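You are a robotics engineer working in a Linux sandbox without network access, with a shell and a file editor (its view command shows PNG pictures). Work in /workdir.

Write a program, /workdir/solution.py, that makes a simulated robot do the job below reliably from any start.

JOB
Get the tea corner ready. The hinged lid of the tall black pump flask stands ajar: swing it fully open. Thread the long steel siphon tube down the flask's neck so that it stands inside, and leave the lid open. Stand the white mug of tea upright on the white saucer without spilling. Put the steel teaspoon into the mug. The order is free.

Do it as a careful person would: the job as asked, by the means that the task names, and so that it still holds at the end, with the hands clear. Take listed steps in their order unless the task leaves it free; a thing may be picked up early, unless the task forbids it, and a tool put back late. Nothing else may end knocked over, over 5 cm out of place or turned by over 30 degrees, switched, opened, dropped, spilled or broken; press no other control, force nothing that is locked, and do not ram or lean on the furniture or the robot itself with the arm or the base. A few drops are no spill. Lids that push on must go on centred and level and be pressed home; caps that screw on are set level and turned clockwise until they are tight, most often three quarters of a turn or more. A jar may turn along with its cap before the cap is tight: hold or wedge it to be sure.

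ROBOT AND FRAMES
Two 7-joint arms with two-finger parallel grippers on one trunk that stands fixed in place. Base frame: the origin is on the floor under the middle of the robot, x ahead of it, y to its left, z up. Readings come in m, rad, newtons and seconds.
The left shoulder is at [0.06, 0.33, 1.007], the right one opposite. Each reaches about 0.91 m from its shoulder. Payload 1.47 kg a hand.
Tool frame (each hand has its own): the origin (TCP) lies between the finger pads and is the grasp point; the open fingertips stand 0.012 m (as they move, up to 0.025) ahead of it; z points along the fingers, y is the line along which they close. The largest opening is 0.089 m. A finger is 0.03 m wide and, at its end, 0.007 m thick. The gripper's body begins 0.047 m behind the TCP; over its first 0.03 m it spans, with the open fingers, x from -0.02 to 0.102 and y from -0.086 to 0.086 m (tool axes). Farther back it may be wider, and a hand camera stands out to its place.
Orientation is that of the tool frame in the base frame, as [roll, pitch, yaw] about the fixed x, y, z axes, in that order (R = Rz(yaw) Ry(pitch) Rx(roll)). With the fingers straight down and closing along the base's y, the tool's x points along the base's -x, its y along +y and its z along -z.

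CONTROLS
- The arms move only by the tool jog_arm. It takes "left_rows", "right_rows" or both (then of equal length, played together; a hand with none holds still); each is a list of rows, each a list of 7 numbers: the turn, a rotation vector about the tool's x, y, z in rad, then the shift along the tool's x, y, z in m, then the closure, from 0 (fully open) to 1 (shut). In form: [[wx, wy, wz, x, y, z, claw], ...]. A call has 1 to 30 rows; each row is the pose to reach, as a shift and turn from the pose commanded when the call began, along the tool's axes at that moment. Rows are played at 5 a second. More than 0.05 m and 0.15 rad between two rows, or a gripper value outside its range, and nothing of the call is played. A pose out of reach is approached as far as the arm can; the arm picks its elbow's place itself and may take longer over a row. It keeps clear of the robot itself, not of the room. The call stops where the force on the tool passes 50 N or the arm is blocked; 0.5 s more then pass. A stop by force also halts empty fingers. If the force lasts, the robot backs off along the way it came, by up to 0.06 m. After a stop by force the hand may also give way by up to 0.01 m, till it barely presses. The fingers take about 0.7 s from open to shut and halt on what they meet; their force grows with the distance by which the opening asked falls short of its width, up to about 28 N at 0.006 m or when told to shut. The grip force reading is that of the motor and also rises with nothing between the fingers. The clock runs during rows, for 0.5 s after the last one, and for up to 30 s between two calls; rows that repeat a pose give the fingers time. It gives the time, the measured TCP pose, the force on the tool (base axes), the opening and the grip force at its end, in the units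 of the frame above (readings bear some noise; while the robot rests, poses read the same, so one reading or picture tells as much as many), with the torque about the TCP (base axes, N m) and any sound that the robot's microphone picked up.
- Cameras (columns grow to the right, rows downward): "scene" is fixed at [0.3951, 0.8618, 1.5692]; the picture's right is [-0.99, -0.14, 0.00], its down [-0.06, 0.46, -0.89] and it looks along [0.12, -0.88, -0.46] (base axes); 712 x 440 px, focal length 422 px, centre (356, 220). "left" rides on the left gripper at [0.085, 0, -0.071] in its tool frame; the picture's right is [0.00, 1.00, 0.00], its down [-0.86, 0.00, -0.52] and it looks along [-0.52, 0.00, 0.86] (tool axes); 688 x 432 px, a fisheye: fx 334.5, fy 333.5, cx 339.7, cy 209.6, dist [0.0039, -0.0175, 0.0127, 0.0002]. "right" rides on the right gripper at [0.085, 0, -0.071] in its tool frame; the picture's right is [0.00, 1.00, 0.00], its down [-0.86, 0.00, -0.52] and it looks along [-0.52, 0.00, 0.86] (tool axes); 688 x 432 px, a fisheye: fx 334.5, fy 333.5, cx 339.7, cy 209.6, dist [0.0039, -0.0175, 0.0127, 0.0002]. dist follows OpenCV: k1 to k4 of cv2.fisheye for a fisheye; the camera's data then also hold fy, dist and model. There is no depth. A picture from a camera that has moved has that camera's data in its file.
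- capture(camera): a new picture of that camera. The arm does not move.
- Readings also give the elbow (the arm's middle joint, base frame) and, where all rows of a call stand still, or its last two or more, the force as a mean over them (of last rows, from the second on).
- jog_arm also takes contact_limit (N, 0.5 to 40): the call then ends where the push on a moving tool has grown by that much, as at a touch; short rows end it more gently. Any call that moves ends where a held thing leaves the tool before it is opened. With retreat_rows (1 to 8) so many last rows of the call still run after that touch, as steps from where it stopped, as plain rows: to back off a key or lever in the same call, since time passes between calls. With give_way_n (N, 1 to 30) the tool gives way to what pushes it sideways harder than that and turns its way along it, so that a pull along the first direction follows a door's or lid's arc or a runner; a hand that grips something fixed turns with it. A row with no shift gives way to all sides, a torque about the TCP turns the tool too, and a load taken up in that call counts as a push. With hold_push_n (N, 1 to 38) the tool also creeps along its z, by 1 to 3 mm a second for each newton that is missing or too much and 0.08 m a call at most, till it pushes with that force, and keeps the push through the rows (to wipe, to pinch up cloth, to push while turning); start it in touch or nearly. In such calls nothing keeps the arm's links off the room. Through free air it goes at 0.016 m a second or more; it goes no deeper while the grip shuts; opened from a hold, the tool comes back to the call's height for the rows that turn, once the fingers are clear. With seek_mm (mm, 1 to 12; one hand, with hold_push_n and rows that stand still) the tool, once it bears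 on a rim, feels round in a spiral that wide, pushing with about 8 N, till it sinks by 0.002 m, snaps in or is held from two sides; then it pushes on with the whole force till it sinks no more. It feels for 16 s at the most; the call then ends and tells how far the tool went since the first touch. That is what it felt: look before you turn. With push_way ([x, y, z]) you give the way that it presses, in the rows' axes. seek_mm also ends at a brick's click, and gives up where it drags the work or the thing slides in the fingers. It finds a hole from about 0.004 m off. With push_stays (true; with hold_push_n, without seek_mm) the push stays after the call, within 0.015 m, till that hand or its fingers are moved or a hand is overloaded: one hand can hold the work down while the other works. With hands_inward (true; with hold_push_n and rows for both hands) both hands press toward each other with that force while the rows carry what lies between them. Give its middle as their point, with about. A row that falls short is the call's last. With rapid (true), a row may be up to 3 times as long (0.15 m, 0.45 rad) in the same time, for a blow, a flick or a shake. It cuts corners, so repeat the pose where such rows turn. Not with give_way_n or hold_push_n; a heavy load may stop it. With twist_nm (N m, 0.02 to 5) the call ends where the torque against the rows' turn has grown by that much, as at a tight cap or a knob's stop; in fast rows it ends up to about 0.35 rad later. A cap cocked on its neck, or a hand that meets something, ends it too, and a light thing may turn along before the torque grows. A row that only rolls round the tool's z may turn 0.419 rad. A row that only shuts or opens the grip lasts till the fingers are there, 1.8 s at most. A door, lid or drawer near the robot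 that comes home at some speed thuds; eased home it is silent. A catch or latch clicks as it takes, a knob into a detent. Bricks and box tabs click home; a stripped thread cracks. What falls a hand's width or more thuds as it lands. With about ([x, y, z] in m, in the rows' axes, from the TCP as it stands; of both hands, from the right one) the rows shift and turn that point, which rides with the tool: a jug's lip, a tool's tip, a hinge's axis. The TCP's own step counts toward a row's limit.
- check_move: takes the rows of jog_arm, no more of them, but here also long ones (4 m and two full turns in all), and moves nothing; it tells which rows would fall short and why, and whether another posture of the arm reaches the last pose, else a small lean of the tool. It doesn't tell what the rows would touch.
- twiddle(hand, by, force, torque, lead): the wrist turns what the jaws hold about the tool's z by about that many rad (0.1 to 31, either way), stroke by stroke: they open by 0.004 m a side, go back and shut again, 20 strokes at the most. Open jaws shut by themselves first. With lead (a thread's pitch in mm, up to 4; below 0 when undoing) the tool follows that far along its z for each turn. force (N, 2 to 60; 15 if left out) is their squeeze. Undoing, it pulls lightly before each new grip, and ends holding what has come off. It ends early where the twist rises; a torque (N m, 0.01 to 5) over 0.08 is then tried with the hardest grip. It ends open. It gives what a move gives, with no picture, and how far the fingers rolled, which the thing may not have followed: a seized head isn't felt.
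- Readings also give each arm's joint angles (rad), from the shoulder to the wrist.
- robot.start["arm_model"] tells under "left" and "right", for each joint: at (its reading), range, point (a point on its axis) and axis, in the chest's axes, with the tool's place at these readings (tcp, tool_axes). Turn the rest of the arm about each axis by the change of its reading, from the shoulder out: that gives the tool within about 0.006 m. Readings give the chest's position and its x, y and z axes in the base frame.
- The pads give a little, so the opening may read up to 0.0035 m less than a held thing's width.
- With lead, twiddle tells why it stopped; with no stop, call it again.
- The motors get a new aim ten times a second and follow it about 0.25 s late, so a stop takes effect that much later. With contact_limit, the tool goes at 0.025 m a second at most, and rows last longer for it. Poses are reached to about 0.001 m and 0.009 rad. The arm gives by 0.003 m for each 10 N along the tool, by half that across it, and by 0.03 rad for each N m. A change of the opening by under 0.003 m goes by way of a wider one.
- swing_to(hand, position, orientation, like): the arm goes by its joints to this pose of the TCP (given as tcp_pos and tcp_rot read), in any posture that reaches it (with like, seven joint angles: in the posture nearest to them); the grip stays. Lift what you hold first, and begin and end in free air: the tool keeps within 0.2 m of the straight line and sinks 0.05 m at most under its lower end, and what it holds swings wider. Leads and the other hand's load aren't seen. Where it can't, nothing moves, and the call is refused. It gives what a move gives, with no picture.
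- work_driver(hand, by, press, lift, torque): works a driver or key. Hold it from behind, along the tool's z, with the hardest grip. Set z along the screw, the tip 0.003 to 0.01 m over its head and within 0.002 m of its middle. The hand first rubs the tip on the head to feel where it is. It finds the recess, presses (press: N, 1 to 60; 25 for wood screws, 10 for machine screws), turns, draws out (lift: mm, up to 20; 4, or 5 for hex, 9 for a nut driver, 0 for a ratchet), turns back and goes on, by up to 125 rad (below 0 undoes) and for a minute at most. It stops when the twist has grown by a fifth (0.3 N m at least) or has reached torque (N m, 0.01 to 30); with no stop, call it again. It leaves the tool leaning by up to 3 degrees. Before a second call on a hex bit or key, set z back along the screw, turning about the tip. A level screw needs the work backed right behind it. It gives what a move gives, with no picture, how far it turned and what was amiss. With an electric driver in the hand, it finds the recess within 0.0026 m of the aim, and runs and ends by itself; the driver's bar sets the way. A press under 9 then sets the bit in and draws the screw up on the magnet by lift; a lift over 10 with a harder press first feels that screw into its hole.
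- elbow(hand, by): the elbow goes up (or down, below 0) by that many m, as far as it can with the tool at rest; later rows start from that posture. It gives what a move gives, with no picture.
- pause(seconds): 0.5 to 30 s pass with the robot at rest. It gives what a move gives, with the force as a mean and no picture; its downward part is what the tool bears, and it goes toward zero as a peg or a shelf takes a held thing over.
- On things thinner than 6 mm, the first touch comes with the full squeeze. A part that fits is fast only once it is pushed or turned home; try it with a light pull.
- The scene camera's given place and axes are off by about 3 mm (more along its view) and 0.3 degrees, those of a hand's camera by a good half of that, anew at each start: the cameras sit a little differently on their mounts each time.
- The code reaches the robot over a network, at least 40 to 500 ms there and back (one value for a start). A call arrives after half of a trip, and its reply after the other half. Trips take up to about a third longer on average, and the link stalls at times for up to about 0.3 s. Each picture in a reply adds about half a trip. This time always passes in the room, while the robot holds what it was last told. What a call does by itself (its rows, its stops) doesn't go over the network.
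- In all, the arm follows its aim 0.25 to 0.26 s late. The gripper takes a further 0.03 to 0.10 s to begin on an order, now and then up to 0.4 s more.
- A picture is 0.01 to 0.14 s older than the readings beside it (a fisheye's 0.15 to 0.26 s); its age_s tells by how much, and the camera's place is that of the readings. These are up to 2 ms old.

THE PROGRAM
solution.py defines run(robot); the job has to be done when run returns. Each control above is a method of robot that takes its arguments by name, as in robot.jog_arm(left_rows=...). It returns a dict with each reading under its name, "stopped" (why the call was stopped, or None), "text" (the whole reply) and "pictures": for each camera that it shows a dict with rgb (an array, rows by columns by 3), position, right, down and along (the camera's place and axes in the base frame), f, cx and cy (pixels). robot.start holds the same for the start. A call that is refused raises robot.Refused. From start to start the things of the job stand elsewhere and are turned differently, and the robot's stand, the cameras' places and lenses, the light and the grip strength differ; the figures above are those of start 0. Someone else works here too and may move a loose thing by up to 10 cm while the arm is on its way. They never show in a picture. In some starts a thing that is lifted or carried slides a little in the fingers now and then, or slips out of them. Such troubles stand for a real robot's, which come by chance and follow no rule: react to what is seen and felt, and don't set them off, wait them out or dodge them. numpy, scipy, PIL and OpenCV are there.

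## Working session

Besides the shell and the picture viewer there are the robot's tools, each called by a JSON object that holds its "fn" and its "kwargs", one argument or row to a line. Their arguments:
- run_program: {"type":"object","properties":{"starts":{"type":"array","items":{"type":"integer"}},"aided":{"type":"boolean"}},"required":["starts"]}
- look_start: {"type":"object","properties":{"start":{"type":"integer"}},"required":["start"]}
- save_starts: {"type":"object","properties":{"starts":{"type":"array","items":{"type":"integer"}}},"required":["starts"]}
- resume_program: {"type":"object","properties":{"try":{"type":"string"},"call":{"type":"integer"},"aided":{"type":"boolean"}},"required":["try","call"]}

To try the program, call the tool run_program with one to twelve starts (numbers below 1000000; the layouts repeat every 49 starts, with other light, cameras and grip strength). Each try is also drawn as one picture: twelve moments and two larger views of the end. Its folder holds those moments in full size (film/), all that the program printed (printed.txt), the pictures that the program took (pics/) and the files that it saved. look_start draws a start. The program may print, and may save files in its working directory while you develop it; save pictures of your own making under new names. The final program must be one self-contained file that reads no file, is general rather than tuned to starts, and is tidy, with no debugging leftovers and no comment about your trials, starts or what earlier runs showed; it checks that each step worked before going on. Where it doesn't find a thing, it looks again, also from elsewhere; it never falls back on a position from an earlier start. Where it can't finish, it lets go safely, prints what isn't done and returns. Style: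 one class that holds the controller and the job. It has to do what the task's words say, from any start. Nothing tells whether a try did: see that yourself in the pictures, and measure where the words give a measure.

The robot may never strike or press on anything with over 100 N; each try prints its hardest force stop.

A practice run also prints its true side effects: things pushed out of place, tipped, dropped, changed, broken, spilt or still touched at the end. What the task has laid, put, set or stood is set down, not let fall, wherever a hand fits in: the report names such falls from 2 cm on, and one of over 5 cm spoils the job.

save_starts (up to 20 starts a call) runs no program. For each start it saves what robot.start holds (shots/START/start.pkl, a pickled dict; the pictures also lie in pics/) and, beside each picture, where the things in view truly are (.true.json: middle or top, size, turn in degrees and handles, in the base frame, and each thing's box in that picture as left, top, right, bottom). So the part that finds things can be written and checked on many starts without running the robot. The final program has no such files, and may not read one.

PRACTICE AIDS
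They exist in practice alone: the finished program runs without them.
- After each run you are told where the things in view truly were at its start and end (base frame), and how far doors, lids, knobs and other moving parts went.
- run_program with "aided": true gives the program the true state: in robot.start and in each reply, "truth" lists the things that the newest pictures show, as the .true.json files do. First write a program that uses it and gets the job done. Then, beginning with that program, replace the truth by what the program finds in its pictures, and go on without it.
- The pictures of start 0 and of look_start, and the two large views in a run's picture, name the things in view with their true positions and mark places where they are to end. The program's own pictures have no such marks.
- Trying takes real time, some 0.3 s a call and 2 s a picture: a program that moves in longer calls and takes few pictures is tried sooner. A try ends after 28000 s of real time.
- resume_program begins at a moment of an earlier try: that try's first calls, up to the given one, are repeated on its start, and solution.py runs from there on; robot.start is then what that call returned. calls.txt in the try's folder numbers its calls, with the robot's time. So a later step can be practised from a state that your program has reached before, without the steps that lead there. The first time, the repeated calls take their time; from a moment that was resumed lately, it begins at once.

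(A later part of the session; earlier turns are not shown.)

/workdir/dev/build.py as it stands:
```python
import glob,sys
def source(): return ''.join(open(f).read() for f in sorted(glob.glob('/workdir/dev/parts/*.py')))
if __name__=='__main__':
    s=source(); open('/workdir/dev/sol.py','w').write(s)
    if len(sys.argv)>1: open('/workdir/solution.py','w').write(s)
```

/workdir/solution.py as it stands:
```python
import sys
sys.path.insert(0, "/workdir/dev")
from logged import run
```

```bash
cd /workdir && cat dev/parts/3b_job.py
```

```text
    def left_at(self, name, target):
        """Whether a thing has been lifted and is not known to lie anywhere else than at the target."""
        if name not in self.lifted:
            return False
        there = self.frames[target][:2, 3]
        return np.linalg.norm(self.places.get(name, there)[:2] - there) < 0.09

    # ---------------------------------------------------------------- shifting a thing that is hard to get at

    def low_paths(self, name, others, worth):
        """The best low paths that bring a lying thing into the open, by the worth of their ends, and their merits."""
        frame, balls, rand, count, part = self.frames[name], BALLS[name], self.rng.uniform, 600, np.linspace(0, 1, 7)
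        middle, turns = self.carry(frame, balls[:, :3]).mean(0), rand(-1, 1, count) * rand(0, np.pi, count)
        shifts = np.c_[self.corner[:2] + rand((0.05, 0.1), (0.3, 0.6), (count, 2)) - middle[:2], np.zeros(count)]
        paths = self.pose(middle + shifts[:, None] * part[:, None], self.spin(Z, turns[:, None] * part))
        paths = paths @ self.pose(-middle) @ frame
        gaps = self.hand_gap(paths, balls, others)
        free = gaps[:, 1:].min(1) > np.minimum(gaps[:, 0], 0.005)
        free &= self.hand_gap(paths[:, -1], balls, self.scenery(["counter", name])) > 0.02
        free &= self.carry(paths[:, -1], balls[:, :3])[..., 0].min(1) > self.corner[0] + 0.07
        merit = (np.array([worth(path[-1]) for path in paths[free]])
                 - 3 * np.linalg.norm(shifts[free], axis=1) - 0.2 * np.abs(turns[free]))
        best = np.argsort(-merit)[:16]
        return paths[free][best], merit[best]

    def pinches(self, name):
        """Tool poses with the fingertips down on both sides of a lying thing's shaft, and their merits."""
        along, aside, slant, lean, roll = self.mesh(np.linspace(0, 1, 6), (-0.006, 0, 0.006), np.linspace(-0.9, 0.9, 7),
                                                    (-0.3, 0, 0.3), (0, np.pi))
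        first, last = self.carry(self.frames[name], SHAFTS[name])
        points, axes = first + along[:, None] * (last - first), self.spin(X, lean) @ self.facing(0.0, np.pi / 2 - slant, roll)
        corner = np.maximum(COUNTER + 0.0015 + 0.02 * np.abs(lean) - points[:, 2], -0.011)
        tips = np.c_[0.012 * np.sin(slant), aside, corner + 0.015 * np.abs(np.sin(slant))]
        level = self.pose(points, self.spin(Z, np.arctan2(last[1] - first[1], last[0] - first[0])))
        merit = -150 * corner * np.cos(slant) - 0.5 * along - 60 * np.abs(aside) - np.abs(slant) - np.abs(lean)
        deep = corner < -0.001
        return (level @ self.pose(tips - self.fingertip(0.01) * axes[..., 2], axes))[deep], merit[deep]

    def shift(self, name, worth):
        """Takes a lying thing by its shaft and lays it where a hand can get a proper grip."""
        balls, others = self.bare_balls(PINCH_OPENING), self.scenery(["counter", name, "spoon"])
        (tools, grip_merit), (paths, merit) = self.pinches(name), self.low_paths(name, others, worth)
        free = self.hand_gap(self.backing(tools, 0.08, 0.03, 0.0), balls, others).min(1) > 0.002
        tools = (paths[:, None] @ np.linalg.inv(self.frames[name]) @ tools[free, None]).reshape(-1, *paths.shape[1:])
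        lifts = np.outer(np.minimum(0.005 + 0.008 * np.arange(paths.shape[1]), 0.02), Z)
        ways = np.concatenate([self.backing(tools[:, 0], 0.08, 0.03, 0.0), self.shifted(tools, lifts),
                               self.backing(tools[:, -1], 0.0, 0.07)], 1)
        room = self.hand_gap(ways, balls, others).min(1)
        merit = (merit[:, None] + grip_merit[free]).ravel() + np.minimum(room, 0.02) / 0.01
        good = np.array([k for k in np.argsort(-merit) if room[k] > 0.002][:300], int)
        hand, k = self.approach(ways[good], dict.fromkeys(HANDS, merit[good]), PINCH_OPENING, f"to shift the {name}")
        way = ways[good[k]]
        self.take(hand, name, way[:3], (0.001, 0.014))
        self.hold(hand, name, self.frames[name])
        self.move(hand, way[3:-2], step=0.012, turn=0.06)
        self.ease(hand, way[-2:-1], 3, step=0.004)
        self.let_go(hand, PINCH_OPENING, way)

    # ---------------------------------------------------------------- the lid

    def lid_pushes(self, angles, count=5000):
        """Ways in which the shut fingers slip under the lid's beak and carry it over, and their merits."""
        rand = self.rng.uniform
        hinges, fingers, lid = self.hinge(angles), self.finger_balls(0.0), self.build(LID)
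        pad = fingers[:, 3] < 0.01
        axes = self.facing(rand(-np.pi, np.pi, count), rand(-0.5, 0.7, count), rand(-np.pi, np.pi, count))
        axes = self.spin(-self.frames["flask"][:3, 1], rand(0, 1, (count, 1)) * (angles - angles.mean())) @ axes[:, None]
        axes = np.swapaxes(hinges[:, :3, :3], 1, 2) @ axes
        axes = axes[axes[..., 2, 2].min(1) > -0.45]
        slant = np.maximum(-axes[..., 2, 2], 0)
        own = self.pose((0.172, 0, -0.04) - (0.014 + 0.02 * slant[..., None]) * axes[..., 2], axes)
        for _ in range(5):
            own[..., 2, 3] += np.minimum(self.hand_gap(own, fingers[pad], lid[-2:]), 0.04)
        clear = self.hand_gap(own, np.concatenate([HAND_BALLS, fingers[~pad]]), lid).min(1) > 0.005
        own, slant = own[clear], slant[clear].max(1)
        before, after = self.backing(self.shifted(own[:, 0], -0.02 * Z), 0.045, 0.0), self.shifted(own[:, -1:], -0.035 * Z)
        turning = np.linalg.norm(own[:, 0, :3, :3] - own[:, -1, :3, :3], axis=(1, 2))
        return np.concatenate([hinges[0] @ before, hinges @ own, hinges[-1] @ after], 1), 0.2 * turning - 3 * slant ** 2

    def lid_pinches(self, angles):
        """Ways in which the fingers take the lid's beak by its sides, from behind, and turn with it."""
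        out, pitch, roll = self.mesh((0.150, 0.160, 0.170), np.radians(np.arange(40, 95, 3)), (0, np.pi))
        axes = self.facing(0.0, pitch, roll)
        own = self.pose(out[:, None] * X + 0.012 * Z - 0.011 * axes[..., 2], axes)
        own = own[self.hand_gap(own, HAND_BALLS, self.build(LID)) > 0.005]
        hinges = self.hinge(angles)
        ways = [hinges[0] @ self.backing(own, 0.06, 0.03), hinges @ own[:, None], hinges[-1] @ self.backing(own, 0.055)]
        return np.concatenate(ways, 1), np.zeros(len(own))

    def reach_lid(self):
        """Brings a hand to the lid, to swing it all the way or else half of it; gives the hand, its way and its opening."""
        for goal in (LID_OPEN + 0.025, (self.lid + LID_OPEN) / 2):
            for strokes, opening in ((self.lid_pushes, 0.0), (self.lid_pinches, 0.075)):
                ways, merit = strokes(np.linspace(self.lid, goal, 7))
                room = self.hand_gap(ways, self.bare_balls(opening), self.scenery(["lid"])).min(1)
                good = np.flatnonzero((room > 0.01) & (self.spare_reach(ways).min(1) > 0))[:400]
                self.solids["lid"] = self.build(LID, self.hinge(self.lid)) + self.build(LID, self.hinge(goal))
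                merit = (merit + np.minimum(room, 0.035) / 0.035)[good]
                with suppress(NoWay):
                    hand, k = self.approach(ways[good], dict.fromkeys(HANDS, merit), opening, "to the lid")
                    return hand, ways[good[k]], opening, goal
        raise NoWay("no safe way found to the lid")

    def swing_lid(self):
        hand, way, opening, goal = self.reach_lid()
        if opening:
            self.take(hand, "flask", way[:3], (0.02, 0.062))
        else:
            self.confirm("flask")
            if self.ease(hand, way[1:2], 3) > 0.007:
                self.move(hand, way[:1])
                raise Trouble("something is in the way to the lid")
        if self.ease(hand, way[2:-1], 20 if opening else 8) < 0.015:
            self.lid = min(goal, LID_OPEN)
            self.solids["lid"] = self.build(LID, self.hinge(goal))
        self.let_go(hand, opening, way)

    def lid_is_open(self):
        self.find_flask(1)
        return self.lid > LID_OPEN - LID_SLACK

    # ---------------------------------------------------------------- the siphon

    def siphon_grips(self):
        """Tool poses in the siphon's frame, across its flange at several slants and depths, and their merits."""
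        slant, roll, short = self.mesh(np.radians([12, 20, 28, 36, 44]), (0, np.pi), (0.004, 0.011))
        axes = self.facing(0.0, slant, roll)
        return self.pose(0.001 * Z - short[:, None] * axes[..., 2], axes), 100 * (0.011 - short)

    def siphon_picks(self, frame):
        """Clear ways down to the grips on the lying siphon: the ways, their grips and their merits."""
        grips, merit = self.siphon_grips()
        grip, twist = self.mesh(np.arange(len(grips)), (-0.15, 0.0, 0.15))
        ways = self.backing(frame @ self.pose(axes=self.spin(Z, twist)) @ grips[grip], 0.08, 0.03, 0.0)
        balls = self.bare_balls(SIPHON_OPENING)
        room = self.hand_gap(ways, balls, self.scenery(["counter", "siphon", "spoon"])).min(1)
        free = (room > 0.008) & (self.hand_gap(ways[:, -1], balls, self.solids["counter"]) > 0.001)
        on_spoon = self.hand_gap(ways[:, -1], balls, self.solids.get("spoon", [])) < 0.002
        return ways[free], grip[free], (merit[grip] + np.minimum(room, 0.03) / 0.03 - 2 * np.abs(twist) - on_spoon)[free]

    def threaded(self, rise, lean, heading, lift=0.0):
        """Poses of the siphon this far short of its seat, its tube through the neck's middle; a lean of 1 just fits."""
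        size = np.linalg.norm(lean, axis=-1) + 1e-9
        most = np.interp(rise, [0.016, 0.045, 0.08, 0.11], [0.25, 0.30, 0.40, 0.55]) + 5 * lift
        axes = self.spin(self.bearing(np.arctan2(lean[..., 0], -lean[..., 1])), most * np.minimum(size, 1))
        place = self.carry(self.frames["flask"], (NECK - 0.008) * Z)
        place = place + axes[..., 2] * np.expand_dims(SIPHON_SEAT + 0.008 + rise, -1)
        return self.pose(place + np.expand_dims(lift, -1) * Z, axes @ self.spin(Z, heading))

    def threading_room(self, frames, tools, hands):
        """The least spare room that hand and tube have at the flask, beyond what each part of the scene needs."""
        balls = self.bare_balls(SIPHON_WIDTH + 0.004)
        return np.minimum.reduce([
            self.hand_gap(tools, balls, self.scenery(["flask", "lid", "siphon"])) - 0.010,
            self.hand_gap(tools, balls, self.solids["flask"] + self.solids["lid"]) - 0.003,
            self.hand_gap(frames, SIPHON_BALLS[3:], self.solids["lid"] + self.solids["flask"][1:]) + 0.002,
            0.3 * self.spare_reach(tools, hands)])

    def threadings(self, grips, rise, hands):
        """Tool ways that thread the siphon to this far short of its seat and back away: ways, grips and merits.

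        A way is bred from a row of numbers: its grip, its heading, its last lean, its first lean and its turn.
        """
        rises = np.array([0.1865, 0.1865, 0.145] + [r for r in reversed(RISES) if r >= rise] + [rise])
        lift, part = np.r_[0.058, 0.02, np.zeros(len(rises) - 2)], np.interp(rises, [rise + 0.03, 0.18], [0, 1])

        def end_room(rows):
            frames = self.threaded(rise, rows[:, 2:4], rows[:, 1])
            tools = frames @ grips[rows[:, 0].astype(int)]
            return np.minimum(self.threading_room(frames, tools, hands), self.threading_room(frames, away(tools), hands))

        def lay_out(rows):
            lean = rows[:, None, 2:4] + part[:, None] * (rows[:, None, 4:6] - rows[:, None, 2:4])
            frames = self.threaded(rises, lean, rows[:, 1:2] + part * np.clip(rows[:, 6:], -0.6, 0.6), lift)
            ways = frames @ grips[rows[:, :1].astype(int)]
            ways[:, -1] = away(ways[:, -1])
            room = self.threading_room(frames, ways, hands)
            merit = (np.minimum(room[:, :-4].min(1), 0.015) / 0.015 + np.minimum(room[:, -4:].min(1), 0.006) / 0.012
                     - np.arccos(np.minimum(frames[:, [1, -1], 2, 2], 1)) @ (0.7, 1.0))
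            return ways, merit + 500 * np.minimum(room.min(1), 0), room.min(1) > 0

        def away(tools):
            return self.shifted(tools @ self.pose(-0.045 * Z), 0.008 * Z)

        rand = self.rng.uniform
        rows = np.c_[self.rng.integers(len(grips), size=3000), rand(-np.pi, np.pi, 3000), rand(-0.8, 0.8, (3000, 5))]
        rows = rows[np.argsort(-np.minimum(end_room(rows), 0), kind="stable")[:150 + 5 * len(grips)]]
        rows, room = self.climb(lambda rows: np.minimum(end_room(rows), 0.001), rows, (0, .15, .5, .5, 0, 0, 0), 6, 4)
        rows = rows[room > -0.0005]
        if len(rows):
            rows = self.climb(lambda rows: lay_out(rows)[1], rows, (0, .04, .15, .15, .7, .7, .3), 7, 2 + 100 // len(rows))[0]
        ways, merit, free = lay_out(rows)
        return ways[free], rows[free, 0].astype(int), merit[free]

    def pick_siphon(self, may_shift):
        """Takes the siphon by its head, in a grip with which it can be lowered far; gives the hand."""
        self.find("siphon")
        grips, balls = self.siphon_grips()[0], self.bare_balls(SIPHON_OPENING)
        ways, grip, merit = self.siphon_picks(self.frames["siphon"])
        reach = {hand: self.prospects(hand, ways, balls) for hand in HANDS}
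        worth = {hand: np.full(len(grips), -np.inf) for hand in HANDS}
        for rise, cost in RISES.items():
            threadings, used, value = self.threadings(grips, rise, HANDS)
            for hand in HANDS:
                value_here = value + self.prospects(hand, threadings, self.bare_balls(SIPHON_WIDTH)) - cost
                np.maximum.at(worth[hand], used, value_here)
            best = max(np.max(worth[hand][grip] + merit + reach[hand], initial=-np.inf) for hand in HANDS)
            if best > 5.7 - cost:
                break
        if may_shift and best < max(values.max() for values in worth.values()) + 0.5:
            with suppress(NoWay):
                self.shift("siphon", lambda frame: np.sum(self.siphon_picks(frame)[2]) / 40 - frame[1, 2])
            return self.pick_siphon(False)
        hand, k = self.approach(ways, {hand: worth[hand][grip] + merit for hand in HANDS}, SIPHON_OPENING, "to the siphon")
        self.take(hand, "siphon", ways[k], (0.038, 0.052))
        self.hold(hand, "siphon", self.frames["siphon"])
        self.move(hand, [self.shifted(self.aim[hand], 0.02 * Z), self.shifted(ways[k, 0], 0.01 * Z)], step=0.012)
        return hand

    def reach_neck(self, hand):
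        """Brings the siphon's tip over the neck; gives the tool's way down."""
        for rise in RISES:
            ways, _, merit = self.threadings(self.grip[None], rise, [hand])
            merit -= [0.5 * self.apart(self.aim[hand], way[0])[1] for way in ways]
            with suppress(NoWay):
                return ways[self.bring(hand, ways, merit, "to the neck", self.bare_balls(SIPHON_WIDTH))]
        raise NoWay("no safe way found into the flask's neck")

    def siphon_has_slid(self, hand):
        """Looks from the side, with the other hand, at how the siphon sits in the fingers, and notes a change."""
< truncated lines 232-241 >
...() > 0.33:
                best = np.argmax(likeness)
                break
            avoid.append(view.position)
        self.rest(self.other(hand))
        if best is None or np.linalg.norm(tubes[best, -1] - points[-1]) < 0.007:
            return False
        self.hold(hand, "siphon", frames[best])
        return True

    def thread_siphon(self):
        hand = self.pick_siphon(True)
        self.watch()
        for _ in range(3):
            way = self.reach_neck(hand)
            self.confirm("flask")
            if self.ease(hand, way[1:-1], 3) < 0.06:
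                return self.let_go(hand, SIPHON_WIDTH + 0.008, way)
            self.move(hand, [pose for pose in way[-2::-1] if pose[2, 3] > self.aim[hand][2, 3]] + [way[0]], step=0.015)
            if not self.siphon_has_slid(hand):
                break
        raise Trouble("the tube did not go down the neck")

    def neck_is_covered(self):
        """Whether the siphon's dark head hides the far side of the neck's steel ring, from one of two sides."""
        neck, ring, places = self.carry(self.frames["flask"], NECK * Z), self.ring(1, 0, 60), []
        middles = neck + self.grid(*[np.linspace(-0.006, 0.006, 13)] * 2).reshape(-1, 1, 3)
        for _ in range(2):
            view = self.look(neck + self.ring(0.022, 0.012, 12), ["siphon"], (0.18, 0.3), (0.7, 1.0), places)
            far = ring[ring @ (neck - view.position) > 0.05]
            steel, well = (self.sample(view.shade, self.project(view, middles + radius * far)) for radius in (.0225, .028))
            if np.median(steel - well, 1).max() < 0.45:
                return True
            places.append(view.position)
        return False

    def siphon_is_in(self):
        self.find_flask(2)
        if not self.left_at("siphon", "flask") or not self.neck_is_covered():
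            return False
        self.solids["siphon"] = [self.post(0, 0, 0.035, NECK, NECK + 0.05, self.frames["flask"])]
        return True

    # ---------------------------------------------------------------- the mug

    def mug_carries(self, mug, grips, height):
        """Tool ways that carry the upright mug straight to above the saucer, for several turns of it."""
        turns = np.array([0, 0.4, -0.4, 0.8, -0.8, 1.3, -1.3, 2.0, -2.0])
        heading = np.arctan2(mug[1, 0], mug[0, 0])
        start, end = np.r_[mug[:2, 3], COUNTER + height], np.r_[self.places["saucer"][:2], COUNTER + height]
        places, part = np.linspace(start, end, 6), np.linspace(0, 1, 6)
        frames = self.pose(places, self.spin(Z, heading + turns[:, None] * part))
        frames = np.concatenate([frames, self.shifted(frames[:, -1:], (SAUCER_FLOOR - height) * Z)], 1)
        free = self.hand_gap(frames, MUG_BALLS, self.scenery(["counter", "mug", "saucer"])).min(1) > 0.003
        ways = frames[free, None] @ grips[:, None]
        ways = np.concatenate([ways, self.backing(ways[:, :, -1], 0.07)], 2)
        return ways, np.broadcast_to(-0.3 * np.abs(turns[free, None]), ways.shape[:2])

    def pick_mug(self):
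        """Takes the mug from above, across its body; gives the hand."""
        heading, pitch, roll = self.mesh(np.arange(24) * np.pi / 12, np.radians([88, 76, 66, 56]), (0, np.pi))
        axes = self.facing(heading, pitch, roll)
        grips = self.pose((MUG_HEIGHT - 0.037 + 0.032 * np.cos(pitch) ** 2)[:, None] * Z, axes)
        reaches, balls = self.backing(self.frames["mug"] @ grips, 0.09, 0.045, 0.0), self.bare_balls(WIDEST)
        free = (self.hand_gap(reaches, balls, self.solids["mug"]).min(1) > 0.002) & (np.abs(np.sin(heading)) < 0.8)
        carries, merit = self.mug_carries(self.frames["mug"], grips[free], MUG_CARRY)
        merit = (merit - 4 * np.cos(pitch[free]) ** 2 - 0.7 * np.abs(np.sin(heading[free]))).ravel()
        ways = np.concatenate([np.broadcast_to(reaches[free], carries.shape[:2] + (3, 4, 4)), carries], 2)
        ways = ways.reshape(-1, *ways.shape[2:])
        room = self.hand_gap(ways, balls, self.scenery(["mug"])).min(1)
        merit = merit + np.minimum(room, 0.03) / 0.03
        good = np.array([k for k in np.argsort(-merit) if room[k] > 0.008][:300], int)
        hand, k = self.approach(ways[good], dict.fromkeys(HANDS, merit[good]), WIDEST, "to the mug")
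        self.take(hand, "mug", ways[good[k], :3], (0.066, 0.083))
        self.hold(hand, "mug", self.frames["mug"])
        return hand

    def mug_way(self, hand, height):
        """The best way to carry the held mug low and level to the saucer, set it down and back away."""
        for extra in (0.0, 0.02, 0.06):
            ways, merit = self.mug_carries(self.aim[hand] @ np.linalg.inv(self.grip), self.grip[None], height + extra)
            ways, merit, balls = ways[:, 0], merit[:, 0], self.bare_balls(WIDEST)
            along, good = self.follow(hand, np.tile(self.joints(hand), (len(ways), 1)), ways)
            worth, safe = self.rate(hand, along, balls)
            good &= safe & (self.hand_gap(ways, balls, self.scenery()).min(1) > 0.005)
            if good.any():
                return ways[np.argmax(np.where(good, worth + merit, -np.inf))]
        raise NoWay("no safe way found to the saucer")

    def carry_mug(self, hand, poses):
        """Carries the mug a short stretch at a time; tells whether it still hangs in the hand at the end."""
        way = self.trace([self.aim[hand], *poses], 0.011, 0.07)
        for stretch in np.array_split(way, (len(way) + 2) // 3):
            self.move(hand, stretch)
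            if self.now[hand + "_ft_force"][2] > -MUG_PULL:
                return False
        return True

    def place_mug(self):
        hand, height = self.pick_mug(), MUG_CARRY
        for _ in range(4):
            way, saucer = self.mug_way(hand, height), self.frames["saucer"][:3, 3]
            if self.carry_mug(hand, way[:-2]):
                self.check("saucer", hand)
                shift = self.frames["saucer"][:3, 3] - saucer
                if np.linalg.norm(shift) < 0.015:
                    if self.ease(hand, self.shifted(way[-3:-1], [shift, shift - 0.012 * Z]), 3, step=0.003) < 0.001:
                        break
                    return self.let_go(hand, WIDEST, way)
            elif np.linalg.norm((self.aim[hand][:3, 3] - saucer)[:2]) > SAUCER_RADIUS + MUG_RADIUS + 0.005:
                self.let_go(hand, WIDEST, way)
                raise Trouble("the mug slid down onto the counter")
            else:
                height, self.trail = height + 0.025, list(self.shifted(self.trail, 0.025 * Z))
        raise Trouble("the mug did not come down on the saucer")

    def mug_is_placed(self):
        self.find("saucer")
        self.find("mug", 2)
        return np.linalg.norm(self.places["mug"][:2] - self.places["saucer"][:2]) < 0.014

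    # ---------------------------------------------------------------- the spoon

    def spoon_grips(self):
        """Tool poses in the spoon's frame, across its handle with the fingertips on the counter, and their merits."""
        along, slant, roll = self.mesh((-0.045, -0.036, -0.027), (-0.4, -0.2, 0, 0.2, 0.4, 0.6), (0, np.pi))
        axes = self.facing(0.0, np.pi / 2 - slant, roll)
        tips = np.c_[along + 0.008 * np.sign(slant), 0 * slant, 0.015 * np.abs(np.sin(slant))]
        return self.pose(tips - self.fingertip(0.01) * axes[..., 2], axes), 55 * (along + 0.027) - 3 * np.abs(slant)

    def spoon_picks(self, frame):
        """Clear ways down to the grips on the lying spoon, also askew: the ways, their grips and their merits."""
        grips, merit = self.spoon_grips()
        grip, skew = self.mesh(np.arange(len(grips)), (0.0, 0.25, -0.25, 0.5, -0.5))
        pivots = self.pose(self.carry(grips[grip], [self.fingertip(0.01) * Z])[:, 0])
        frames = frame @ pivots @ self.pose(axes=self.spin(Z, skew)) @ np.linalg.inv(pivots)
        ways = self.shifted(self.backing(frames @ grips[grip], 0.055, 0.0, 0.0), np.outer((0.02, 0.02, -0.003), Z))
        others = self.scenery(["counter", "spoon"])
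        room = self.hand_gap(ways, self.bare_balls(SPOON_OPENING), others).min(1)
        free = (room > 0.003) & ((self.hand_gap(frames, SPOON_BALLS, others) > 0) | (skew == 0))
        return ways[free], grip[free], (merit[grip] + np.minimum(room, 0.015) / 0.015 - 2 * np.abs(skew))[free]

    def spoon_dips(self, grips):
        """Tool ways that raise the spoon over bare counter, stand it in the mug and back away: ways, grips and merits."""
        rand, count, mug = self.rng.uniform, 1800, self.frames["mug"][:3, 3]
        grip, heading, twist = self.rng.integers(len(grips), size=count), rand(-np.pi, np.pi, count), rand(-1, 1, count)
        short, aside = self.rng.choice((0.0, 0.006, 0.012), count), 0.15 * self.bearing(rand(-1.7, 0.0, count))
        out, up, lean = np.array([(0.004, 0.045, 0.3), *[(0.004, MUG_HEIGHT + 0.03, 0.3)] * 2, (0.002, MUG_HEIGHT, 0.3),
                                  (0.006, 0.045, 0.36), (0.012, 0.009, 0.42)]).T
        tips = mug + self.bearing(heading)[:, None] * out[:, None] + Z * (up + short[:, None])[..., None]
        tips[:, :2] += aside[:, None]
        axes = self.spin(Z, heading)[:, None] @ self.spin(Y, np.pi / 2 - lean) @ self.spin(X, twist)[:, None]
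        frames = self.pose(tips, axes) @ self.pose((-SPOON_LENGTH / 2, 0, -0.008))
        ways = frames @ grips[grip, None]
        ways = np.concatenate([ways, self.shifted(self.backing(ways[:, -1], 0.05), 0.015 * Z)], 1)
        free = self.hand_gap(ways, self.bare_balls(0.025), self.scenery(["spoon"])).min(1) > 0.002
        free &= self.hand_gap(frames[:, 0], SPOON_BALLS, self.scenery(["spoon"])) > 0.015
        free = np.flatnonzero(free & (self.spare_reach(ways).min(1) > 0))[:360]
        detour = np.linalg.norm(tips[:, 0, :2] - self.places["spoon"][:2], axis=1)
        return ways[free], grip[free], (-0.4 * np.abs(twist) - 60 * short - 5 * detour)[free]

    def pick_spoon(self, may_shift):
        """Takes the spoon by its handle, in a grip with which it can be stood in the mug; gives the hand."""
        self.find("spoon")
        grips, balls = self.spoon_grips()[0], self.bare_balls(SPOON_OPENING)
        (ways, grip, merit), (dips, used, value) = self.spoon_picks(self.frames["spoon"]), self.spoon_dips(grips)
        worth = {hand: np.full(len(grips), -np.inf) for hand in HANDS}
        for hand in HANDS:
            np.maximum.at(worth[hand], used, value + self.prospects(hand, dips, balls))
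        try:
            hand, k = self.approach(ways, {hand: worth[hand][grip] + merit for hand in HANDS}, SPOON_OPENING, "to the spoon")
        except NoWay:
            if not may_shift:
                raise
            self.shift("spoon", lambda frame: len(self.spoon_picks(frame)[0]) / 100)
            return self.pick_spoon(False)
        self.take(hand, "spoon", ways[k], (0.001, 0.02))
        self.hold(hand, "spoon", self.aim[hand] @ np.linalg.inv(grips[grip[k]]))
        self.move(hand, [self.shifted(self.aim[hand], 0.015 * Z)], step=0.008)
        return hand

    def place_spoon(self):
        self.find("mug")
        hand = self.pick_spoon(True)
        self.watch()
        ways, _, merit = self.spoon_dips(self.grip[None])
        way = ways[self.bring(hand, ways, merit, "to the mug")]
        self.confirm("mug")
        self.move(hand, way[1:3], step=0.02)
        if self.ease(hand, way[3:-1], 2.5) > 0.03:
            raise Trouble("the spoon did not go into the mug")
        self.let_go(hand, 0.025, way)

    def tea_hidden(self, view):
        """The part of the dark pool of tea that something lighter hides."""
        mouth = self.outline(view, [self.post(0, 0, 0.03, MUG_HEIGHT, MUG_HEIGHT, self.frames["mug"])])
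        blue = view.rgb[..., 2]
        tea = np.uint8(blue < 0.45 * np.percentile(blue[cv2.dilate(mouth, np.ones((15, 15))) > 0], 80)) * mouth
        if tea.sum() < 200:
            raise Trouble("the tea cannot be made out")
        pool = cv2.fillConvexPoly(np.zeros_like(tea), cv2.convexHull(cv2.findNonZero(tea)), 1)
        return 1 - cv2.mean(tea, cv2.erode(pool, np.ones((5, 5))))[0]

    def spoon_is_in(self):
        if not self.left_at("spoon", "mug"):
            return False
        self.solids["spoon"] = [self.post(0, 0, 0.06, MUG_HEIGHT, 0.145, self.frames["mug"])]
        self.find("mug")
        rim = self.carry(self.frames["mug"], self.ring(MUG_RADIUS, MUG_HEIGHT, 8))
        return 0.02 < self.tea_hidden(self.look(rim, ["mug", "spoon"], (0.2, 0.27), (1.3, np.pi / 2))) < 0.26

    # ---------------------------------------------------------------- the job

    def survey(self):
        """Looks over the counter, so that the hands know what to keep clear of."""
        plans = [self.look_over(spot) for spot in SPOTS[:2]]
        for name in HIDERS:
            row, likeness = self.search(name, plans)
            if likeness > LIKELY:
                self.note(name, row)
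        if "mug" not in self.places:
            self.find("mug")
        del self.solids["unseen"]

    def attempt(self, is_done, act):
        """Acts until a step is seen to be done, a few times at most; tells whether it is."""
        troubles = []
        for tries_left in range(6, -1, -1):
            try:
                if is_done():
                    return True
                if tries_left:
                    act()
            except (Trouble, self.robot.Refused) as trouble:
                print(f"Trouble: {trouble}.")
                for hand in HANDS:
                    if len(self.load[hand]):
                        with suppress(Trouble):
                            self.put_back(hand)
                troubles.append(type(trouble))
                if troubles.count(Lost) == 2 or troubles.count(NoWay) == 3:
                    break
        return False

    def work(self):
        """Does the steps, comes back to those that failed, and checks those that a later one may have undone."""
        views = [self.read_picture(picture) for picture in self.now["pictures"].values()]
        self.find_room(views)
        self.note_flask(self.search_flask(views, views)[0])
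        self.attempt(lambda: "unseen" not in self.solids, self.survey)
        steps = {"lid": (self.lid_is_open, self.swing_lid), "siphon": (self.siphon_is_in, self.thread_siphon),
                 "mug": (self.mug_is_placed, self.place_mug), "spoon": (self.spoon_is_in, self.place_spoon)}
        done = dict.fromkeys(steps, False)
        for name in ("lid", "siphon", "mug") * 2 + ("spoon",) * 2:
            done[name] = done[name] or self.attempt(*steps[name])
        for name in ("mug", "lid"):
            done[name] = self.attempt(*steps[name])
        for hand in HANDS:
            self.attempt(lambda: self.resting[hand], lambda: self.rest(hand))
        undone = [LACKS[name] for name in steps if not done[name]]
        print("Not done: " + "; ".join(undone) + "." if undone else "The tea corner is ready.")


def run(robot):
    TeaCorner(robot).work()
```

```bash
cd /workdir && python3 dev/build.py x && cp solution.py dev/old/sol_033.py && wc solution.py && python3 -c "import ast;ast.parse(open('solution.py').read())" && sed -n 1,120p solution.py
```

```text
 1596 11195 95321 solution.py
"""Gets the tea corner ready: lid open, siphon in the flask, mug on the saucer, spoon in the mug."""
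from contextlib import suppress
from itertools import product
from types import SimpleNamespace

import cv2
import numpy as np
from scipy.spatial.transform import Rotation

HANDS = ("left", "right")
X, Y, Z = np.eye(3)
COUNTER, SINK = 0.900, 0.768

# The kitchen's fittings, measured from the corner where the counter's front edge meets the side wall.
# A solid is a box (x0, x1, y0, y1, z0, z1) or a post (x, y, radius, z0, z1).
ROOM = {
    "counter": [(0.0, 0.7, 0.0, 2.5, 0.0, COUNTER)],
    "walls": [(-1.5, 0.8, -0.3, -0.015, 0.0, 2.6), (0.0, 0.7, -0.1, 0.005, 0.0, 0.985), (0.56, 0.9, -0.3, 2.5, 0.0, 2.6)],
    "cabinet": [(-0.03, 0.7, -0.1, 0.335, 1.497, 2.6)],
    "tap": [(0.40, 0.6, 0.82, 1.17, COUNTER, 1.26)],
    "bottles": [(0.376, 0.534, 0.044, COUNTER, 1.13), (0.376, 0.534, 0.025, 1.13, 1.197),
                (0.453, 0.608, 0.044, COUNTER, 1.197), (0.523, 0.503, 0.044, COUNTER, 1.197),
                (0.478, 0.700, 0.056, COUNTER, 1.125)],
    "unseen": [(0.0, 0.6, 0.0, 0.8, COUNTER, 1.0)],
}
# The parts of the counter that are looked over, one after another.
SPOTS = [(0.22, 0.66), (0.15, 0.36), (0.08, 0.56), (0.32, 0.42), (0.12, 0.14), (0.40, 0.20)]
# Where the granite ends: (from, to, way onto the granite, way off it).
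GRANITE_BORDERS = [
    ((0.0, 0.03, 0.888), (0.0, 0.72, 0.888), (1, 0, 0.3), (-0.5, 0, -1)),
    ((0.02, -0.015, 0.983), (0.5, -0.015, 0.983), (0, 1, -0.5), (0, -0.5, 1)),
    ((0.07, SINK, COUNTER), (0.4, SINK, COUNTER), (0, -1, 0), (0, 1, 0)),
    ((0.027, 0.82, COUNTER), (0.027, 1.2, COUNTER), (-0.5, 0, 0), (1, 0, 0)),
]

# Balls that enclose the right arm, stretched upright: (link, x, y, z from the shoulder, radius).
ARM_BALLS = np.array([
    (1, 0, .095, 0, .055), (1, 0, .09, .12, .052), (1, 0, .045, .125, .054), (1, 0, 0, .14, .056),
    (1, 0, 0, .19, .052), (2, .02, 0, .24, .052), (2, .052, 0, .293, .056), (2, .052, -.045, .293, .05),
    (3, .052, -.09, .293, .05), (3, .012, -.095, .335, .044), (3, -.025, -.085, .38, .048),
    (3, -.025, -.04, .385, .048), (3, -.025, 0, .40, .05), (3, -.025, 0, .45, .046),
    (4, -.025, 0, .50, .046), (4, -.025, -.04, .54, .044), (4, -.025, -.075, .585, .04),
    (4, -.025, -.07, .635, .046), (5, -.025, -.03, .635, .044), (5, -.025, 0, .635, .046),
    (5, -.065, 0, .635, .046)])
# Balls that enclose the hand's camera, its body and the wrist's end, in the tool frame.
HAND_BALLS = np.array([
    (.089, 0, -.088, .026), (.055, 0, -.11, .016), (-.041, 0, -.10, .026), (-.041, 0, -.118, .026),
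    *[(x, y, -.057, .011) for x in (-.012, .012) for y in (-.041, -.014, .014, .041)],
    (0, 0, -.074, .025), (0, .029, -.074, .025), (0, -.029, -.074, .025), (0, .021, -.10, .033),
    (0, -.021, -.10, .033), (0, .011, -.135, .039), (0, -.011, -.135, .039), (0, 0, -.165, .044),
    (0, 0, -.205, .044), (0, 0, -.25, .048)])
CAMERA_AT = np.array([0.085, 0.0, -0.071])
CAMERA_SQUINT = 0.34
WIDEST = 0.089
FAR = 0.05
PIXEL = 0.00125
# How like a thing a spot looks: by chance, enough for a closer look, and beyond doubt.
CHANCE, LIKELY, SURE = 0.25, 0.42, 0.62
# What may stand between a camera and each thing, or be taken for it.
HIDERS = {"mug": ("bottles", "flask", "lid"), "saucer": ("bottles", "flask", "lid", "mug"),
          "siphon": ("bottles", "flask", "lid", "mug"), "spoon": ("bottles", "flask", "lid", "mug", "siphon")}

# The flask, in a frame on the floor under its axis with x toward the spout; the lid, in a frame on its hinge.
FLASK = [(0, 0, .072, COUNTER, 1.148), (.06, .135, -.027, .027, 1.125, 1.177), (.023, .06, -.006, .006, 1.175, 1.193),
         (-.107, -.06, -.011, .011, .99, 1.13), (-.08, -.056, -.02, .02, 1.14, 1.187)]
LID = [(.068, 0, .067, 0, .04), (.068, 0, .024, -.014, .048), (.12, .165, -.027, .027, .005, .035),
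       (.16, .198, -.022, .022, .005, .02)]
# Their outlines: (radius, z) of body, steel band, collar, lid and plunger; half the corners of handle, spout and beak.
FLASK_RINGS = [[(.071, .901), (.069, .92), (.0677, 1.01), (.0662, 1.1116)], [(.072, 1.1116), (.072, 1.13)],
               [(.0668, 1.13), (.0636, 1.1762)], [(.063, 0), (.063, .0274), (.0506, .039), (.032, .0434)],
               [(.0214, 0), (.0214, -.008)]]
FLASK_HALVES = [[(x, .0045, z) for x in xs for z in zs] for xs, zs in
                [((-.066, -.097), (.997, 1.005)), ((-.094, -.102), (1.002, 1.117)), ((-.066, -.097), (1.114, 1.122))]]
FLASK_HALVES += [[(x, y, z) for x, y, zs in sections for z in zs] for sections in
                 [[(.06, .025, (1.14, 1.1744)), (.1114, .0176, (1.14, 1.1744)), (.13, .011, (1.136, 1.1706))],
                  [(.12, .027, (.0044, .03)), (.152, .021, (.006, .019)), (.194, .014, (.005,))]]]
HINGE = np.array([-0.068, 0.0, 1.179])
LID_OPEN, LID_SLACK = np.radians(95), np.radians(4)
NECK = 1.150

# The siphon, in a frame on its flange with z from the tip to the head: (z, radius) of balls that enclose it.
SIPHON_BALLS = np.array([(0, 0, z, r) for z, r in [(.016, .02), (-.006, .026), (-.02, .017)]]
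                        + [(0, 0, z, .007) for z in np.linspace(-.04, -.205, 10)])
SIPHON_LENGTH, SIPHON_WIDTH, SIPHON_SEAT, SIPHON_OPENING = 0.2105, 0.047, 0.016, 0.064
SIPHON_LYING = (0, 0, 0.0245), Rotation.from_euler("y", 84.3, degrees=True).as_matrix()
# How far short of its seat the siphon may be let go where the hand does not fit in, and what that costs.
RISES = {0.016: 0.0, 0.03: 0.8, 0.045: 2.0, 0.06: 3.9, 0.08: 6.4, 0.11: 9.4}
MUG_RADIUS, MUG_HEIGHT, MUG_CARRY, MUG_PULL = 0.0385, 0.089, 0.042, 1.6
MUG_HANDLE = np.array([(.044, 0, .074), (.053, 0, .074), (.061, 0, .071), (.067, 0, .063), (.069, 0, .052),
                       (.069, 0, .042), (.066, 0, .032), (.059, 0, .025), (.05, 0, .021)])
MUG_BALLS = np.array([(0, 0, .03, .042), (0, 0, .06, .042), (.058, 0, .05, .024)])
SAUCER_RADIUS, SAUCER_HEIGHT, SAUCER_FLOOR = 0.081, 0.021, 0.006
SPOON_LENGTH, SPOON_OPENING = 0.140, 0.036
SPOON_BALLS = np.array([(x, 0, .008, r) for x, r in [(-.06, .01), (-.02, .008), (.005, .008), (.03, .012), (.052, .018)]])
BALLS = {"siphon": SIPHON_BALLS, "mug": MUG_BALLS, "spoon": SPOON_BALLS}
# The stretches along which the long things can be pinched, from the heavy end on.
SHAFTS = {"siphon": [(0, 0, -.05), (0, 0, -.19)], "spoon": [(.008, 0, .011), (-.047, 0, .002)]}
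PINCH_OPENING = 0.028
SHAPES = {"siphon": [(0, 0, 0.024, -0.025, 0.027), (0, 0, 0.005, -SIPHON_LENGTH, 0)],
          "mug": [(0, 0, MUG_RADIUS, 0, MUG_HEIGHT), (0.03, 0.079, -0.009, 0.009, 0.015, 0.085)],
          "saucer": [(0, 0, SAUCER_RADIUS, 0, SAUCER_HEIGHT)], "spoon": [(-0.07, 0.07, -0.014, 0.014, 0, 0.014)]}
LACKS = {"lid": "the flask's lid is not seen fully open", "siphon": "the siphon is not seen in the flask",
         "mug": "the mug is not seen on the saucer", "spoon": "the spoon is not seen in the mug"}


class Trouble(Exception):
    """A step did not go as it should."""


class NoWay(Trouble):
    """No safe way was found for a move."""


class Lost(Trouble):
    """A thing is nowhere to be seen."""


class TeaCorner:
    """The controller and the job."""
```

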